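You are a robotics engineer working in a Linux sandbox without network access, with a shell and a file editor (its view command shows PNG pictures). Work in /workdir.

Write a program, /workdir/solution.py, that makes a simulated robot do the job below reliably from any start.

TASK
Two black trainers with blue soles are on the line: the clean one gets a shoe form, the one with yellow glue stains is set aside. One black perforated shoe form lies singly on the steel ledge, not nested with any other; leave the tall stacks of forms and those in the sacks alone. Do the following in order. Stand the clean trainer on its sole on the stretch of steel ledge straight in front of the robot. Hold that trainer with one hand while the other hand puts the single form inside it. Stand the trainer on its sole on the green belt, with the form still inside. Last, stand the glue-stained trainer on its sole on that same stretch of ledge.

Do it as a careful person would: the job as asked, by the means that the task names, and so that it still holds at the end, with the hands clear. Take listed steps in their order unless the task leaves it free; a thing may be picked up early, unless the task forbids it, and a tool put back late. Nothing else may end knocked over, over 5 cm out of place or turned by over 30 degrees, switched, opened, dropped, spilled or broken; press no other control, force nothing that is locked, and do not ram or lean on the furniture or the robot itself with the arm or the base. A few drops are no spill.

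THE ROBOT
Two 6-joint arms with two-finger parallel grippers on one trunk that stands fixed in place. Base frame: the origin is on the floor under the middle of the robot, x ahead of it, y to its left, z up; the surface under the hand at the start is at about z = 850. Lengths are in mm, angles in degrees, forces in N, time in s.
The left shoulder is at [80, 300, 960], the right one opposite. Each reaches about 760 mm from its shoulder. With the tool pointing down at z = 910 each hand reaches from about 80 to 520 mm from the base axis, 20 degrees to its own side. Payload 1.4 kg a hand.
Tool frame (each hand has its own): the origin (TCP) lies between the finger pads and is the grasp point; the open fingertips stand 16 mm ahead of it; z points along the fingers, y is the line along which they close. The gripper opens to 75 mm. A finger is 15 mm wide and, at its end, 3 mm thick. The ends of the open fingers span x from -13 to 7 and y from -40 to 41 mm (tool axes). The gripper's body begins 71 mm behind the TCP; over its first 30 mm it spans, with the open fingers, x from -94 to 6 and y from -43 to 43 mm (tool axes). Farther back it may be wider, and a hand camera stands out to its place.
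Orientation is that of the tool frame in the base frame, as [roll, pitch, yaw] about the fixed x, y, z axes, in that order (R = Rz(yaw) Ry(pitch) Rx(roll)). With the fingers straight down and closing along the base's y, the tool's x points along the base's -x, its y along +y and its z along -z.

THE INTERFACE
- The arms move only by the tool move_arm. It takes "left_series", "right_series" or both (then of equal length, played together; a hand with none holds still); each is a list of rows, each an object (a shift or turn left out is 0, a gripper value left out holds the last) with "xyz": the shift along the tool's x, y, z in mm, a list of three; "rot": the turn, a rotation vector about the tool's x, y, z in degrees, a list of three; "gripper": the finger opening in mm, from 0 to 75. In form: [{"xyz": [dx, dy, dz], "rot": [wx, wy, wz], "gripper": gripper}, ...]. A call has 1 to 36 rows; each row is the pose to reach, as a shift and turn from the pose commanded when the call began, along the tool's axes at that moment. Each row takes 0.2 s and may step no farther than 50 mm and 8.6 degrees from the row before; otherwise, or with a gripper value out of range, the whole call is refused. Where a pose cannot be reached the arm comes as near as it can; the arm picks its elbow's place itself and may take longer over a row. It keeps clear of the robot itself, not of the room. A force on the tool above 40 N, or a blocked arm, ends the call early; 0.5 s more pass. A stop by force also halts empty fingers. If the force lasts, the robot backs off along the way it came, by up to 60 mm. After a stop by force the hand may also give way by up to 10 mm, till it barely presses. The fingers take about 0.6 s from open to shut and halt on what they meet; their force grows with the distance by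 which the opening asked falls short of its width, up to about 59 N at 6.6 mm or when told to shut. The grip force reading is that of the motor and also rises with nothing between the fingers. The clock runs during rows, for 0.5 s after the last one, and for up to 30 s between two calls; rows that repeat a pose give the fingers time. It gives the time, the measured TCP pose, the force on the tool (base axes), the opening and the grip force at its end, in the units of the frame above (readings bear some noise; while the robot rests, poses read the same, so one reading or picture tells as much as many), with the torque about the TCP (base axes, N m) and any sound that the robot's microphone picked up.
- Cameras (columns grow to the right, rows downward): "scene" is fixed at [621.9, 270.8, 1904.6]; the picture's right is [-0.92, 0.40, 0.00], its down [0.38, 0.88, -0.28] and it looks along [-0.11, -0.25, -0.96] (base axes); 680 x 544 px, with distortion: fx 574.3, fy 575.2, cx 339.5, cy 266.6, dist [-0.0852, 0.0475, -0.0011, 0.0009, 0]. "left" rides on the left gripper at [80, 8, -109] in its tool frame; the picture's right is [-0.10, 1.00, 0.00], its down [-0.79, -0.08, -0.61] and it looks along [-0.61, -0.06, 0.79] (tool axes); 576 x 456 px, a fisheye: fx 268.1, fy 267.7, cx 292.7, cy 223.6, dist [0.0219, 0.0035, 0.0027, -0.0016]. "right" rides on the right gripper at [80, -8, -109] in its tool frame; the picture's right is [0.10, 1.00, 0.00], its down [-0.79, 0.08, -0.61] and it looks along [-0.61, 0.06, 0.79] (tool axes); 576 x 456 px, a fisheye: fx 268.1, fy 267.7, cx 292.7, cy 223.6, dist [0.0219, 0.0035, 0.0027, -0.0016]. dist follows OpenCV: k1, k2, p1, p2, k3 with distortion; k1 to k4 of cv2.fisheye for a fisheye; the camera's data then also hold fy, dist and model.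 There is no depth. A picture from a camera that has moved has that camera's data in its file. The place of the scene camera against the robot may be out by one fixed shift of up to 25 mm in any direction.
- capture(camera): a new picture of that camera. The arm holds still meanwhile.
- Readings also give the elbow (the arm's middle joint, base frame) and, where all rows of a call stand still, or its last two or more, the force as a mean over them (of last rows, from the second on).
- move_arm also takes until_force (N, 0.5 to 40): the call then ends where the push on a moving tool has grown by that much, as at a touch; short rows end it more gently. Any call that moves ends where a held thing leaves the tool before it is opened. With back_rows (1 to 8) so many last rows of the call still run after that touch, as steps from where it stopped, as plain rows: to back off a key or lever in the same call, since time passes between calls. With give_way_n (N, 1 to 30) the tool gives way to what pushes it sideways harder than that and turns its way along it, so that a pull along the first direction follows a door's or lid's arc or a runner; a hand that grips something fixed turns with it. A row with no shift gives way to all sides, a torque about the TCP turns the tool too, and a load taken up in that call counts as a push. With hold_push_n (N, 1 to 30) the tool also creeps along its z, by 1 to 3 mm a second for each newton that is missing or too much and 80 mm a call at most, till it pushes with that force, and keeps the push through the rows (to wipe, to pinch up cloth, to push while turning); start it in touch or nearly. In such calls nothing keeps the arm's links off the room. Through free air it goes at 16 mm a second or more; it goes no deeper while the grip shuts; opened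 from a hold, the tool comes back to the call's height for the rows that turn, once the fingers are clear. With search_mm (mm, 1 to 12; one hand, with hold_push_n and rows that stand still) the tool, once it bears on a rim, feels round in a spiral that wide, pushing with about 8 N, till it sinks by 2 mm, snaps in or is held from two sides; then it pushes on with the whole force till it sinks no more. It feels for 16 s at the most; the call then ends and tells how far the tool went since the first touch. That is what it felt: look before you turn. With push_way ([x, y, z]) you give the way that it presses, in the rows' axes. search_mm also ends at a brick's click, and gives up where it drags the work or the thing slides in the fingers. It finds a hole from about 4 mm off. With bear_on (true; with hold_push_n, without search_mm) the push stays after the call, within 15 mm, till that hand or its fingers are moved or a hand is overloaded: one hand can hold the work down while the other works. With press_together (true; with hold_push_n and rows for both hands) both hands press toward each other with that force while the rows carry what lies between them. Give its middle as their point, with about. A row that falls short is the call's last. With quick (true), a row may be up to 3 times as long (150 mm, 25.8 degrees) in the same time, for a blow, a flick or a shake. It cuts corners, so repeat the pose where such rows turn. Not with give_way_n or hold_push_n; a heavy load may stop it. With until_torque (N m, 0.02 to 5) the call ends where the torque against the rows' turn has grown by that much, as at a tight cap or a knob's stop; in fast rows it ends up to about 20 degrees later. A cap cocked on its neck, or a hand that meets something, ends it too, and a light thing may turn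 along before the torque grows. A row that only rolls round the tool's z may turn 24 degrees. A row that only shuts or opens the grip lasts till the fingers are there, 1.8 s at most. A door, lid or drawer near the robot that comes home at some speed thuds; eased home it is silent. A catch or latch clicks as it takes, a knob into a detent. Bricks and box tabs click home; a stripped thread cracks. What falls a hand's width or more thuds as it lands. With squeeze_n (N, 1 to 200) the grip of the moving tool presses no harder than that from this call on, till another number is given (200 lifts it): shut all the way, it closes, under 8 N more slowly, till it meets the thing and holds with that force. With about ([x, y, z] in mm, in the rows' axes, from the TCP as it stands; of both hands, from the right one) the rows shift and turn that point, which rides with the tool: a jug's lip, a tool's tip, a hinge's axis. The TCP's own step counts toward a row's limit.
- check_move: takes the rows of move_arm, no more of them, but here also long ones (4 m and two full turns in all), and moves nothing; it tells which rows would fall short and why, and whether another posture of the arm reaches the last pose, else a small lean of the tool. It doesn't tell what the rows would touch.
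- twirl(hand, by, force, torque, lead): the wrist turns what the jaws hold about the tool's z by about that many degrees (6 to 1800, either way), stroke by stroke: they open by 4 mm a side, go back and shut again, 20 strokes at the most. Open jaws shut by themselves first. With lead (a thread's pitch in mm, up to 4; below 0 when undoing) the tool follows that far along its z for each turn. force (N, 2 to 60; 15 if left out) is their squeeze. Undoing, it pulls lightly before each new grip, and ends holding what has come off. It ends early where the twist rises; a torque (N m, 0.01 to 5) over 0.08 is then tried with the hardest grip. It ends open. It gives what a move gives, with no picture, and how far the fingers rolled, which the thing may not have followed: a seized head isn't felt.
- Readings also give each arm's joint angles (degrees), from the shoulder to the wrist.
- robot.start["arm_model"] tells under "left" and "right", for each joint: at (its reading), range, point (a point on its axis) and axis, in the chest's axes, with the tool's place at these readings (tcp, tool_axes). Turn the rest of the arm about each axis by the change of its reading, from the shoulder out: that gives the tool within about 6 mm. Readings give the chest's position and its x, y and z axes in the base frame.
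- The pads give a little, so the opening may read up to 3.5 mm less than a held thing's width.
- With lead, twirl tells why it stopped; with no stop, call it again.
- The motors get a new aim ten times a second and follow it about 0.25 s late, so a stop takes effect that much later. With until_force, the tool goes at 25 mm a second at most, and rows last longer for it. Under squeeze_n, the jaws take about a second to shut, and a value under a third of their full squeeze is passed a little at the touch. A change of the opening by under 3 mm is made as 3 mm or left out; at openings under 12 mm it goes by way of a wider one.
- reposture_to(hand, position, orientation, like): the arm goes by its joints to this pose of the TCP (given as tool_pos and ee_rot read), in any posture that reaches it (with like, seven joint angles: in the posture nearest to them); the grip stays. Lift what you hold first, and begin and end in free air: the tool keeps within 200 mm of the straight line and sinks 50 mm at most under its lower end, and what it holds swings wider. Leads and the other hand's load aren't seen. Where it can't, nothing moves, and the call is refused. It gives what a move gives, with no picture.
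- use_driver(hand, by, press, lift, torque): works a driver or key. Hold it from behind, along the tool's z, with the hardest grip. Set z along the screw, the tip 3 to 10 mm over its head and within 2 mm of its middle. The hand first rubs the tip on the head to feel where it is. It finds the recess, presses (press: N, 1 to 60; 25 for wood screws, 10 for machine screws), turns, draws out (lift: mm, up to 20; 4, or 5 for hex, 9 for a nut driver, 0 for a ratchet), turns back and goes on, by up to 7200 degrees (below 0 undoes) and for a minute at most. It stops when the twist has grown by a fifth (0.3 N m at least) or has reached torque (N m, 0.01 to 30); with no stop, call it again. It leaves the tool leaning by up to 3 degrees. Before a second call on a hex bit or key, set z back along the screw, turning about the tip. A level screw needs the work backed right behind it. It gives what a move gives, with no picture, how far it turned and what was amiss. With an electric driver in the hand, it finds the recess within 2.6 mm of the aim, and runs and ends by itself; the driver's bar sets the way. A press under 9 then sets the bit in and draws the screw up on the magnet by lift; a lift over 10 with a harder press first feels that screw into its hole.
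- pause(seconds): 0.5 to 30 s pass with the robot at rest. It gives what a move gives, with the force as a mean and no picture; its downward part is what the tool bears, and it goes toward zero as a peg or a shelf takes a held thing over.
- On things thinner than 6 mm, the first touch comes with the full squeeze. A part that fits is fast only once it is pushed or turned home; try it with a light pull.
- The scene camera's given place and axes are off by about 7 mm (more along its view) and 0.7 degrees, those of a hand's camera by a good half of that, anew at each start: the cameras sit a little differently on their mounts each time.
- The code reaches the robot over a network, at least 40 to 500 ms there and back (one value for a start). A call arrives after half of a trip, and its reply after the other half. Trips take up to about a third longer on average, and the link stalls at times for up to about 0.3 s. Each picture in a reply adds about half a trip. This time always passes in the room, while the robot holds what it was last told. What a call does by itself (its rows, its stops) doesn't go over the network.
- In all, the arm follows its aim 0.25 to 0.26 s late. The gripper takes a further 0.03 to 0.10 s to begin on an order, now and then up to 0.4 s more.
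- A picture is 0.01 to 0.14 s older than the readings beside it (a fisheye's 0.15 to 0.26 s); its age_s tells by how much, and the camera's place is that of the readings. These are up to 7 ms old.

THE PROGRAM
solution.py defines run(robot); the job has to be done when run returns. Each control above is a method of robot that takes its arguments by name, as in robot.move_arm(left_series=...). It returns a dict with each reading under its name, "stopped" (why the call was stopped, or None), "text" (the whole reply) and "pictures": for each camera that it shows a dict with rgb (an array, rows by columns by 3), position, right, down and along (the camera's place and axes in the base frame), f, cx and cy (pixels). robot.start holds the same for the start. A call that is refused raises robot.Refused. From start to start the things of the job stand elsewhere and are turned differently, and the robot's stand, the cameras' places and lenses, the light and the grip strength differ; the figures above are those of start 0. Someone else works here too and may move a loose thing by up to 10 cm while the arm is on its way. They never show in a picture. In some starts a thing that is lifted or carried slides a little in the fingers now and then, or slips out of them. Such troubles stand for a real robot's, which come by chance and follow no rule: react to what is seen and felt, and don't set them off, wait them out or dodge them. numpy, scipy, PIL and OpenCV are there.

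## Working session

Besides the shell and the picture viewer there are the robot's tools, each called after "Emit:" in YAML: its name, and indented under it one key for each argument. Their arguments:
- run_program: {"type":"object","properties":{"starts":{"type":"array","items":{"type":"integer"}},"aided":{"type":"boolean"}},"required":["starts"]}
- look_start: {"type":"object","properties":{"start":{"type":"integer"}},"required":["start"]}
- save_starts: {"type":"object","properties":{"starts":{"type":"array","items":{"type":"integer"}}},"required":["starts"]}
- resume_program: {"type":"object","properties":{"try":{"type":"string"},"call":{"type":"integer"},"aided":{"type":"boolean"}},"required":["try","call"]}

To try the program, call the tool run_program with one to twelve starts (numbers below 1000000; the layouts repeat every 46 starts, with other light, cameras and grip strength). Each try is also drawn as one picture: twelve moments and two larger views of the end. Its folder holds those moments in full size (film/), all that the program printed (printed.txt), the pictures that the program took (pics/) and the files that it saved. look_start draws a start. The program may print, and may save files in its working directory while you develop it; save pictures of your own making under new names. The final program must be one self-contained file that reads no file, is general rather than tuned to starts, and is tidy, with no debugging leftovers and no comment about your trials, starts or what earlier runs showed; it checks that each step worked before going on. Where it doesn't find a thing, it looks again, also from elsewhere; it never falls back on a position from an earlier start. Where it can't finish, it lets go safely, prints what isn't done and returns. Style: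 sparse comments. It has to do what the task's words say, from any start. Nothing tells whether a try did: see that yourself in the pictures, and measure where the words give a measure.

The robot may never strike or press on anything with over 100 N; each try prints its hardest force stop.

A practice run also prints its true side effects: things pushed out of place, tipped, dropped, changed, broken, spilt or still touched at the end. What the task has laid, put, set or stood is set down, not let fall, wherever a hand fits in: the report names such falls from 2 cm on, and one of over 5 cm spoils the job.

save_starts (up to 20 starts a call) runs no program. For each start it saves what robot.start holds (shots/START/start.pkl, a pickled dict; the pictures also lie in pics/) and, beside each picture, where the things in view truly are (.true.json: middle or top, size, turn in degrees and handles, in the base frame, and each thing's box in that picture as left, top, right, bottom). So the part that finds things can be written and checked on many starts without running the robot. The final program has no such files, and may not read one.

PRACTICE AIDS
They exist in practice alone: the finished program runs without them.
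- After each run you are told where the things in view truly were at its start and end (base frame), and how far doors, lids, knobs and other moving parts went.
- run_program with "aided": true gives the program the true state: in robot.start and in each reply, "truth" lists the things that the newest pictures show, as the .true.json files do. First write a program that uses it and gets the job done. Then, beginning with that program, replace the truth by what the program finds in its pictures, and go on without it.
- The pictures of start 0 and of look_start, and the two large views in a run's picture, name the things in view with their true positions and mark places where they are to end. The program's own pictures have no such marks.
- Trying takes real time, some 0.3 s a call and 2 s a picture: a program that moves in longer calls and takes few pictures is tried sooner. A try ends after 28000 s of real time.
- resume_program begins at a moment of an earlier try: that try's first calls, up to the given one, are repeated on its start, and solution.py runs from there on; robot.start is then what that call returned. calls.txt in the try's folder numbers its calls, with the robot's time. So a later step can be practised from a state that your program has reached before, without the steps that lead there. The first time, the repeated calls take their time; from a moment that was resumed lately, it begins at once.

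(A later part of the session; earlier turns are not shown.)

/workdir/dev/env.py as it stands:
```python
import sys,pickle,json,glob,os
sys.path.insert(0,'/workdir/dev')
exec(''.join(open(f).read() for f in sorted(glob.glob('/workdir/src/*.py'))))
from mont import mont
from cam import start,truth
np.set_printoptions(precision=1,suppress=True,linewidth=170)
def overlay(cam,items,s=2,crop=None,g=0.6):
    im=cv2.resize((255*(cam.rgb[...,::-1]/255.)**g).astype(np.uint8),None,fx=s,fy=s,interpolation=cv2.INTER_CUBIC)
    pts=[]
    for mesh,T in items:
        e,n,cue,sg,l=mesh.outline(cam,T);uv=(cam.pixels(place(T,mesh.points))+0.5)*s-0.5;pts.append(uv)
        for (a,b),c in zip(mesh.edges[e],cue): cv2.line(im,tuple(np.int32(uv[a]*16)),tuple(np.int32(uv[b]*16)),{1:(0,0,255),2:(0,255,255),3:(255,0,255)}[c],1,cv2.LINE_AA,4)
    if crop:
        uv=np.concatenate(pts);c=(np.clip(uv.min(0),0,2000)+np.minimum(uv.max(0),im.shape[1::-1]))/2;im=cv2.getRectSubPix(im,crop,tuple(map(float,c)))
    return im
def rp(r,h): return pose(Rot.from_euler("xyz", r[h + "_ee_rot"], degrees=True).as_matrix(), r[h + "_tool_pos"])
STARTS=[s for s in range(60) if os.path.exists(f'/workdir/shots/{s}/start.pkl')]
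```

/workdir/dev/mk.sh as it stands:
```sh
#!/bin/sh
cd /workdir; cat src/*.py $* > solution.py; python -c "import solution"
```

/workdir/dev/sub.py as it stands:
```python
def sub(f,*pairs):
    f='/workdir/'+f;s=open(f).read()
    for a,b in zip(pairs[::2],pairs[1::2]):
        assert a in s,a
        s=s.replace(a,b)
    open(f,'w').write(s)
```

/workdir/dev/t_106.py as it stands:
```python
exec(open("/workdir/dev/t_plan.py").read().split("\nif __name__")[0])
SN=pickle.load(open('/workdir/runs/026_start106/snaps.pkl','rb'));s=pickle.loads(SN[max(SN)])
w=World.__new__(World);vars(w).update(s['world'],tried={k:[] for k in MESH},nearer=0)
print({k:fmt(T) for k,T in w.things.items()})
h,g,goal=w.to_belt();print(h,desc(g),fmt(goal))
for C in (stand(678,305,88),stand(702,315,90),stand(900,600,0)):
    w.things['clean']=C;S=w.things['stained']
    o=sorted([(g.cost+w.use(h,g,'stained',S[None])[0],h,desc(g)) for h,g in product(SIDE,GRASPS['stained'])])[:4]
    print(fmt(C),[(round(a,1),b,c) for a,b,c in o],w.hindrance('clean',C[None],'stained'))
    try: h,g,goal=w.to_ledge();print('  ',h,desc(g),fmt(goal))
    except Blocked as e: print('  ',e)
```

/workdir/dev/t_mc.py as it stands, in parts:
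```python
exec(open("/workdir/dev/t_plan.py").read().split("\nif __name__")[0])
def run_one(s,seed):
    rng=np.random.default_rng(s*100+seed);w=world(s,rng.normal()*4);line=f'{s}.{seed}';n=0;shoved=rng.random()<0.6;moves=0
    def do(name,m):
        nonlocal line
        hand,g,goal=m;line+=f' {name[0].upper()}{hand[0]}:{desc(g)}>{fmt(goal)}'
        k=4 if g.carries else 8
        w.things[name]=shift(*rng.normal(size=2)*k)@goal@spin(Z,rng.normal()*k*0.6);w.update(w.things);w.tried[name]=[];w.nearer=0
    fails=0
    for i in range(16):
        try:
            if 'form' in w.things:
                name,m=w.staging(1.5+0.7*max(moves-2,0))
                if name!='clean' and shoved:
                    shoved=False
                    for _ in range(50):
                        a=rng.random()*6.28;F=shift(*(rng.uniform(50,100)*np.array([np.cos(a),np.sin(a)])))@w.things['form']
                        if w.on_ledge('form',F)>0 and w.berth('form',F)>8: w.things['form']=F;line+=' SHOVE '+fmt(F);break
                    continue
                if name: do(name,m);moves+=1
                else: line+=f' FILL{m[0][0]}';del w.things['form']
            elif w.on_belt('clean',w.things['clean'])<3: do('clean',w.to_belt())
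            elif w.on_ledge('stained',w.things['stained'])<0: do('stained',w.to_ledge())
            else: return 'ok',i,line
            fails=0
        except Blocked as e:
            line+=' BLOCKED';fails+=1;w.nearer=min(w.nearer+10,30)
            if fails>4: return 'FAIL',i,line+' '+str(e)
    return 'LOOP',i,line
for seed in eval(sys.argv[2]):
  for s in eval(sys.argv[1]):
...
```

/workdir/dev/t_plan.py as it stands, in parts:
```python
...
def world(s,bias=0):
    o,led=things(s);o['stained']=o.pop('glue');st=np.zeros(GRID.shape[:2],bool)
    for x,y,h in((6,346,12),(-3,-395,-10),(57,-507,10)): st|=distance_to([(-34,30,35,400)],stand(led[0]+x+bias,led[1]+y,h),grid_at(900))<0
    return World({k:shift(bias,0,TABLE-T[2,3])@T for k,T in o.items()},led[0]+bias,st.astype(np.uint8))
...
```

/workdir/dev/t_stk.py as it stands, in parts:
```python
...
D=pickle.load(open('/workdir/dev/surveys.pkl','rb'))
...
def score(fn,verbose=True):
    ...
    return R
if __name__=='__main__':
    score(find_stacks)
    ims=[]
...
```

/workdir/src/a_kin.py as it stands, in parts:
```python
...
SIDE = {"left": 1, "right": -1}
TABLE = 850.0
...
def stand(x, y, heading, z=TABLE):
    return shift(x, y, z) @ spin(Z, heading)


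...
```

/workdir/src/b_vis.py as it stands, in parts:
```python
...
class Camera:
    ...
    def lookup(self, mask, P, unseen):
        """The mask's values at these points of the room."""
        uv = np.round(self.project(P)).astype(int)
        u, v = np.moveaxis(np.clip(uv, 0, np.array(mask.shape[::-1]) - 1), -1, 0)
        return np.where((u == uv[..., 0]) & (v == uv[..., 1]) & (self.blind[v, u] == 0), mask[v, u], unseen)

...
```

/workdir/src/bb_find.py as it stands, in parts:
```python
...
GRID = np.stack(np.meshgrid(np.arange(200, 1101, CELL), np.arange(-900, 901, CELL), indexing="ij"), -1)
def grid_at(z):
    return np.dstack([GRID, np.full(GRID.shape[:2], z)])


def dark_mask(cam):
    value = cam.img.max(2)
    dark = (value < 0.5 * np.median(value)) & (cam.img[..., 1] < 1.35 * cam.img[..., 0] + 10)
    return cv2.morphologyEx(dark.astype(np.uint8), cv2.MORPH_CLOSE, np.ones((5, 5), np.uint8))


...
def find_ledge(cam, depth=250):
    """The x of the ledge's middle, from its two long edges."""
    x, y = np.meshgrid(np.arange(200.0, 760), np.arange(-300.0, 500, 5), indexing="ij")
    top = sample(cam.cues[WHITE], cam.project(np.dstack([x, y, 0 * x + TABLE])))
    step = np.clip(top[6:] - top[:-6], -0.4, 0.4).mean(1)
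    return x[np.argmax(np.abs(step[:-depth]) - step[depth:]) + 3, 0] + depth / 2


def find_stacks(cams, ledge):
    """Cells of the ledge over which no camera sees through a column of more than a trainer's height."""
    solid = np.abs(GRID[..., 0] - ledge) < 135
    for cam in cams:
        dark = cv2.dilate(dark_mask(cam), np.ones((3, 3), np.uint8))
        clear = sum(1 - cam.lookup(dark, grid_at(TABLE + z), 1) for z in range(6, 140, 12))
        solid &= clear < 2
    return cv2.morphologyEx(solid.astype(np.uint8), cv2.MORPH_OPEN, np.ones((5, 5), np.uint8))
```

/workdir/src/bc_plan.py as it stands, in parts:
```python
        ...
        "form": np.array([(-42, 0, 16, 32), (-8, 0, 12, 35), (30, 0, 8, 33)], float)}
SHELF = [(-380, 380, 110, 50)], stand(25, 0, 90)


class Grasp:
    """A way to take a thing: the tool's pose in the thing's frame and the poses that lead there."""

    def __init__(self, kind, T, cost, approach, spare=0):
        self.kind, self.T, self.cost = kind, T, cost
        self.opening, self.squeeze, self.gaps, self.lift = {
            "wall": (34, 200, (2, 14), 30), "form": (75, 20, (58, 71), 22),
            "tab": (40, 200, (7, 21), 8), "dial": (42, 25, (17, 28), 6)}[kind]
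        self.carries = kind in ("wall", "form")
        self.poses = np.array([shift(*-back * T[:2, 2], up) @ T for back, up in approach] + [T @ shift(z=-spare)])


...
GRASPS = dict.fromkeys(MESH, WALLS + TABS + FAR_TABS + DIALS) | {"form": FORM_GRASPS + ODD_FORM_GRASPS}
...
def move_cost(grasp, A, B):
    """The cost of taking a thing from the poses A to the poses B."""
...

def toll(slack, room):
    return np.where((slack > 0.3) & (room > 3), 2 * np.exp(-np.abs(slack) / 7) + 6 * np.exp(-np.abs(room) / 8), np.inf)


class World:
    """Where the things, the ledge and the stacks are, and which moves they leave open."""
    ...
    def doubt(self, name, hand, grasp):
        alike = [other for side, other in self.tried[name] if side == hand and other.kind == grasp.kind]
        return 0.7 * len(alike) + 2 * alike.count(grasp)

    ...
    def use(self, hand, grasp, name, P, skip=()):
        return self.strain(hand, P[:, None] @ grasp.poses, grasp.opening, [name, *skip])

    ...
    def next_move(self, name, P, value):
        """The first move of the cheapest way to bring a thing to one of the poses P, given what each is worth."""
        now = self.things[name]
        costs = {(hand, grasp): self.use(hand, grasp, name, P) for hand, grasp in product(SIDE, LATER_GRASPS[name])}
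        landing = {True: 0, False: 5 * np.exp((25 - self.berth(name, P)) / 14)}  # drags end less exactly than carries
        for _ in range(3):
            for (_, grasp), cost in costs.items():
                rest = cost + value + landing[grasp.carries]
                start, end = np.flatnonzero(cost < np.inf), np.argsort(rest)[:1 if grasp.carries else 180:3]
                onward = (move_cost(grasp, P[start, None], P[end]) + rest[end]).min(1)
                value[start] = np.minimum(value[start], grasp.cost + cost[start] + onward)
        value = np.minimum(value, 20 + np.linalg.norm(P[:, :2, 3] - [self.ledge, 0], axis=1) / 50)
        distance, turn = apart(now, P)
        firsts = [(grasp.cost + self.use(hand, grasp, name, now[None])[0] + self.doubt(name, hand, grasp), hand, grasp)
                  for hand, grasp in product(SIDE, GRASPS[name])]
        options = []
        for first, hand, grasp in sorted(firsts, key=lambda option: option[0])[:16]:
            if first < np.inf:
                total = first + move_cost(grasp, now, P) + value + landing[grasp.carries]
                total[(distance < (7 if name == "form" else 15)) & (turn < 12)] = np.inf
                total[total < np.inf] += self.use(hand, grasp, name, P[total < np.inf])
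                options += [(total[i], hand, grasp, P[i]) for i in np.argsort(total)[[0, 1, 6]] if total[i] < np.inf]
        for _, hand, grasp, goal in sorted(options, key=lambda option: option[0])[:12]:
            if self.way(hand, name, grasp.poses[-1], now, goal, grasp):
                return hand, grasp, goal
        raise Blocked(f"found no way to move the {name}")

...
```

View /workdir/view/a.png

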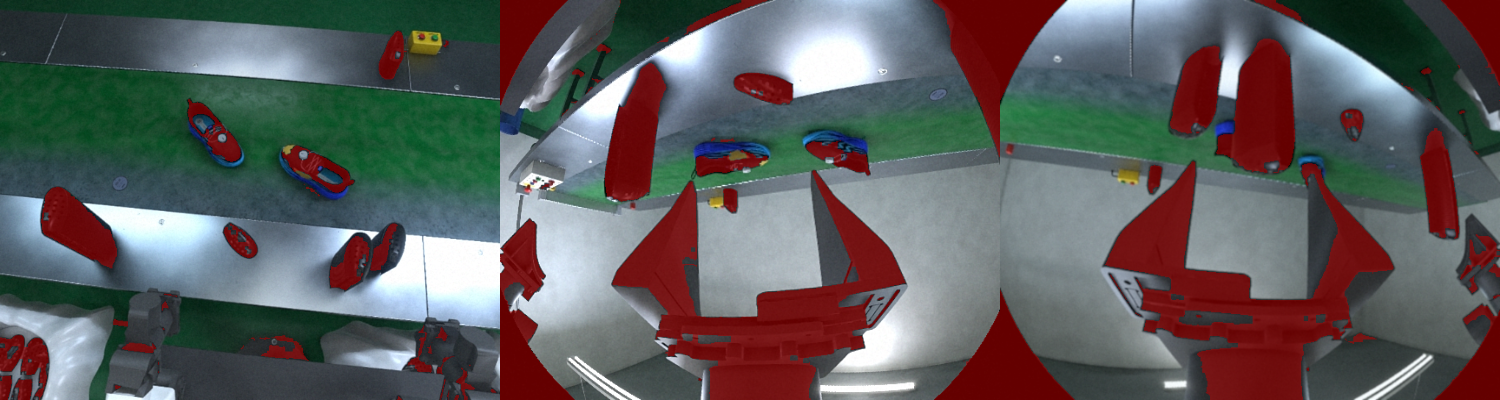

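```bash
cd /workdir; cat > dev/t_stk2.py <<'E'
exec(open("/workdir/dev/t_stk.py").read().split("\nif __name__")[0])
from functools import lru_cache
cams_of=lru_cache(None)(cams_of)
def make(th_s,th_h,close,tol,dil):
    def fn(cams,ledge):
        solid=np.abs(GRID[...,0]-ledge)<135
        sub=(slice(15,90),)
        for cam in cams:
            value=cam.img.max(2)
            dark=(value<(th_h if cam.fisheye else th_s)*np.median(value))&(cam.img[...,1]<1.35*cam.img[...,0]+10)
            dark=cv2.morphologyEx(dark.astype(np.uint8),cv2.MORPH_CLOSE,np.ones((close,close),np.uint8))
            dark=cv2.dilate(dark,np.ones((dil,dil),np.uint8))
            clear=sum(1-cam.lookup(dark,grid_at(TABLE+z)[sub],1) for z in range(6,140,12))
            solid[sub]&=clear<tol
        return cv2.morphologyEx(solid.astype(np.uint8),cv2.MORPH_OPEN,np.ones((5,5),np.uint8))
    return fn
for a in eval(sys.argv[1]):
    print(a,end=' ');score(make(*a),len(sys.argv)>2)
E
export OMP_NUM_THREADS=1 OPENBLAS_NUM_THREADS=1; python dev/t_stk2.py "[(0.65,0.5,5,2,3),(0.8,0.5,5,2,3),(0.8,0.6,5,2,3),(0.95,0.6,5,2,3)]" > /tmp/a.txt & python dev/t_stk2.py "[(0.65,0.5,9,2,3),(0.8,0.5,9,2,3),(0.8,0.7,9,2,3),(0.65,0.5,5,4,3)]" > /tmp/b.txt; wait; cat /tmp/a.txt /tmp/b.txt
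```

```text
(0.65, 0.5, 5, 2, 3) miss median [ 5.  5. 15. 16.] p90 [11.  11.  32.5 24.7] max [22. 16. 42. 49.]
(0.8, 0.5, 5, 2, 3) miss median [ 5.   5.  14.5 18. ] p90 [11.  10.  29.8 28. ] max [15. 11. 42. 49.]
(0.8, 0.6, 5, 2, 3) miss median [ 5.  5.  5. 18.] p90 [11. 10. 15. 28.] max [15. 11. 21. 56.]
(0.95, 0.6, 5, 2, 3) miss median [ 5.  5.  5. 21.] p90 [11.   5.  15.  32.9] max [15. 11. 21. 60.]
(0.65, 0.5, 9, 2, 3) miss median [ 5.  5. 10. 16.] p90 [11.  11.  22.  24.7] max [22. 16. 30. 49.]
(0.8, 0.5, 9, 2, 3) miss median [ 5.  5. 10. 18.] p90 [10.  10.  21.9 28. ] max [11. 11. 30. 49.]
(0.8, 0.7, 9, 2, 3) miss median [ 5.  5.  5. 18.] p90 [10.   7.   9.7 28. ] max [11. 10. 18. 60.]
(0.65, 0.5, 5, 4, 3) miss median [ 5.  5.  5. 20.] p90 [11.  10.   7.  27.8] max [21. 15. 20. 56.]
```

```bash
cd /workdir; python - <<'E'
exec(open('/workdir/dev/sub.py').read())
sub('src/bb_find.py','''def dark_mask(cam):
    value = cam.img.max(2)
    dark = (value < 0.5 * np.median(value)) & (cam.img[..., 1] < 1.35 * cam.img[..., 0] + 10)
    return cv2.morphologyEx(dark.astype(np.uint8), cv2.MORPH_CLOSE, np.ones((5, 5), np.uint8))''',
'''def dark_mask(cam, below=0.5, holes=5):
    value = cam.img.max(2)
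    dark = (value < below * np.median(value)) & (cam.img[..., 1] < 1.35 * cam.img[..., 0] + 10)
    return cv2.morphologyEx(dark.astype(np.uint8), cv2.MORPH_CLOSE, np.ones((holes, holes), np.uint8))''',
'dark = cv2.dilate(dark_mask(cam), np.ones((3, 3), np.uint8))','dark = cv2.dilate(dark_mask(cam, 0.6 if cam.fisheye else 0.8, 9), np.ones((3, 3), np.uint8))')
sub('src/bc_plan.py','''        firsts = [(grasp.cost + self.use(hand, grasp, name, now[None])[0] + self.doubt(name, hand, grasp), hand, grasp)
                  for hand, grasp in product(SIDE, GRASPS[name])]
        options = []
        for first, hand, grasp in sorted(firsts, key=lambda option: option[0])[:16]:
            if first < np.inf:
                total = first + move_cost(grasp, now, P) + value + landing[grasp.carries]
                total[(distance < (7 if name == "form" else 15)) & (turn < 12)] = np.inf
                total[total < np.inf] += self.use(hand, grasp, name, P[total < np.inf])
                options += [(total[i], hand, grasp, P[i]) for i in np.argsort(total)[[0, 1, 6]] if total[i] < np.inf]
        for _, hand, grasp, goal in sorted(options, key=lambda option: option[0])[:12]:
''','''        value[(distance < (7 if name == "form" else 15)) & (turn < 12)] = np.inf
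        options = []
        for hand, kind in product(SIDE, GRIPS):
            firsts = [(grasp.cost + self.use(hand, grasp, name, now[None])[0] + self.doubt(name, hand, grasp), grasp)
                      for grasp in GRASPS[name] if grasp.kind == kind]
            ends = []
            for first, grasp in cheapest(firsts, 14):
                total = first + move_cost(grasp, now, P) + value + landing[grasp.carries]
                total[total < np.inf] += self.use(hand, grasp, name, P[total < np.inf])
                ends += [(total[i], hand, grasp, P[i]) for i in np.argsort(total)[[0, 1, 6]]]
            options += cheapest(ends, 8)
        for _, hand, grasp, goal in cheapest(options, 32):
''',
'''def toll(slack, room):''','''def cheapest(options, most):
    return sorted((option for option in options if option[0] < np.inf), key=lambda option: option[0])[:most]


def toll(slack, room):''',
'''        self.opening, self.squeeze, self.gaps, self.lift = {
            "wall": (34, 200, (2, 14), 30), "form": (75, 20, (58, 71), 22),
            "tab": (40, 200, (7, 21), 8), "dial": (42, 25, (17, 28), 6)}[kind]
''','''        self.opening, self.squeeze, self.gaps, self.lift = GRIPS[kind]
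''',
'''SHELF = [(-380, 380, 110, 50)], stand(25, 0, 90)
''','''SHELF = [(-380, 380, 110, 50)], stand(25, 0, 90)
# What is gripped: the opening before, the squeeze, the gaps that mean a hold, and the lift.
GRIPS = {"wall": (34, 200, (2, 14), 30), "form": (75, 20, (58, 71), 22),
         "tab": (40, 200, (7, 21), 8), "dial": (42, 25, (17, 28), 6)}
''')
s=open('/workdir/dev/t_mc.py').read()
s=s.replace("def run_one(s,seed):\n    rng=np.random.default_rng(s*100+seed);w=world(s,rng.normal()*4);","def run_one(s,seed,w=None):\n    rng=np.random.default_rng(s*100+seed);w=w or world(s,rng.normal()*4);")
s=s.replace("for seed in eval(sys.argv[2]):","if __name__=='__main__':\n for seed in eval(sys.argv[2]):")
open('/workdir/dev/t_mc.py','w').write(s)
E
cat > dev/t_mc2.py <<'E'
exec(open("/workdir/dev/t_stk.py").read().split("\nif __name__")[0])
exec(open("/workdir/dev/t_mc.py").read().split("\nif __name__=='__main__':\n for seed")[0])
seen=set();keys=[]
for k in D:
    s=int(k.split('start')[1])
    if s not in seen: seen.add(s);keys.append(k)
for k in keys[int(sys.argv[1])::2]:
    cams=cams_of(k);ledge=find_ledge(cams[0]);w=World(D[k]['things'],ledge,find_stacks(cams,ledge))
    print(*run_one(D[k]['layout'],0,w),k,w.right-D[k]['true'][1],w.left-D[k]['true'][1],flush=True)
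E
python dev/t_106.py | sed 's/np.float64//g' | cut -c1-80; export OMP_NUM_THREADS=1 OPENBLAS_NUM_THREADS=1; python dev/t_stk.py; (timeout 500 python dev/t_mc2.py 0 > /tmp/n0.txt 2>&1 &  timeout 500 python dev/t_mc2.py 1 > /tmp/n1.txt 2>&1; wait); cat /tmp/n[01].txt | awk '{print $1,$2,$3,$(NF-1),$NF,gsub(/BLOCKED/,"")}' | sed 's/\.0//g' | tr '\n' ';'
```

```text
{'clean': '363,282,91', 'stained': '738,-45,60'}
left dial-120/25 698,305,90
678,305,88 [((1.1), 'right', 'tab0/22'), ((1.1), 'right', 'tab0/10'), ((1.4), 'r
   left tab-90/4 698,5,0
702,315,90 [((1.1), 'right', 'tab0/22'), ((1.1), 'right', 'tab0/10'), ((1.4), 'r
   left tab-90/4 698,5,0
900,600,0 [((1.1), 'right', 'tab0/22'), ((1.1), 'right', 'tab0/10'), ((1.4), 'ri
   left dial-90/11 578,185,120
miss median [ 5.  5.  5. 18.] p90 [10.  7. 10. 28.] max [11. 10. 18. 56.]
26_106:7/5/18/56 26_15:11/5/5/42
ok 8 17 -365 305 0;ok 6 23 -360 310 0;ok 7 0 -360 310 0;ok 8 2 -350 310 0;ok 10 7 -355 300 0;ok 7 13 -365 310 0;ok 8 33 -360 310 0;ok 8 39 -355 310 0;ok 8 22 -360 310 0;ok 11 4 -360 310 0;ok 8 3 -355 310 0;ok 8 14 -360 290 0;ok 6 23 -360 315 0;ok 8 32 -345 300 0;ok 8 14 -360 275 0;ok 10 15 -345 295 2;ok 8 33 -365 310 0;ok 8 20 -360 305 0;ok 9 30 -360 310 0;ok 9 14 -365 285 0;ok 10 25 -350 300 0;ok 11 11 -355 310 0;ok 10 28 -365 315 0;ok 9 37 -360 300 0;ok 10 43 -350 315 0;ok 9 26 -350 315 0;ok 9 9 -355 310 0;ok 10 8 -360 310 0;ok 9 19 -355 315 0;ok 8 29 -365 305 0;ok 8 36 -360 315 0;ok 10 15 -345 295 2;ok 10 15 -350 305 2;ok 8 3 -350 310 0;
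```

```bash
cd /workdir; grep -c "def cheapest" src/bc_plan.py; grep -n "dark_mask(cam" src/bb_find.py; mkdir -p dev/old/src_027 && cp src/*.py dev/hooks.py dev/old/src_027/; dev/mk.sh dev/hooks.py; awk 'length>120 {print FILENAME":"FNR": "length}' src/*.py; wc -l solution.py
```

```text
1
15:def dark_mask(cam, below=0.5, holes=5):
93:    dark = cam.lookup(dark_mask(cam) & ~covered, grid_at(TABLE + 18), 0.5).astype(np.float32)
137:        dark = cv2.dilate(dark_mask(cam, 0.6 if cam.fisheye else 0.8, 9), np.ones((3, 3), np.uint8))
1755 solution.py
```

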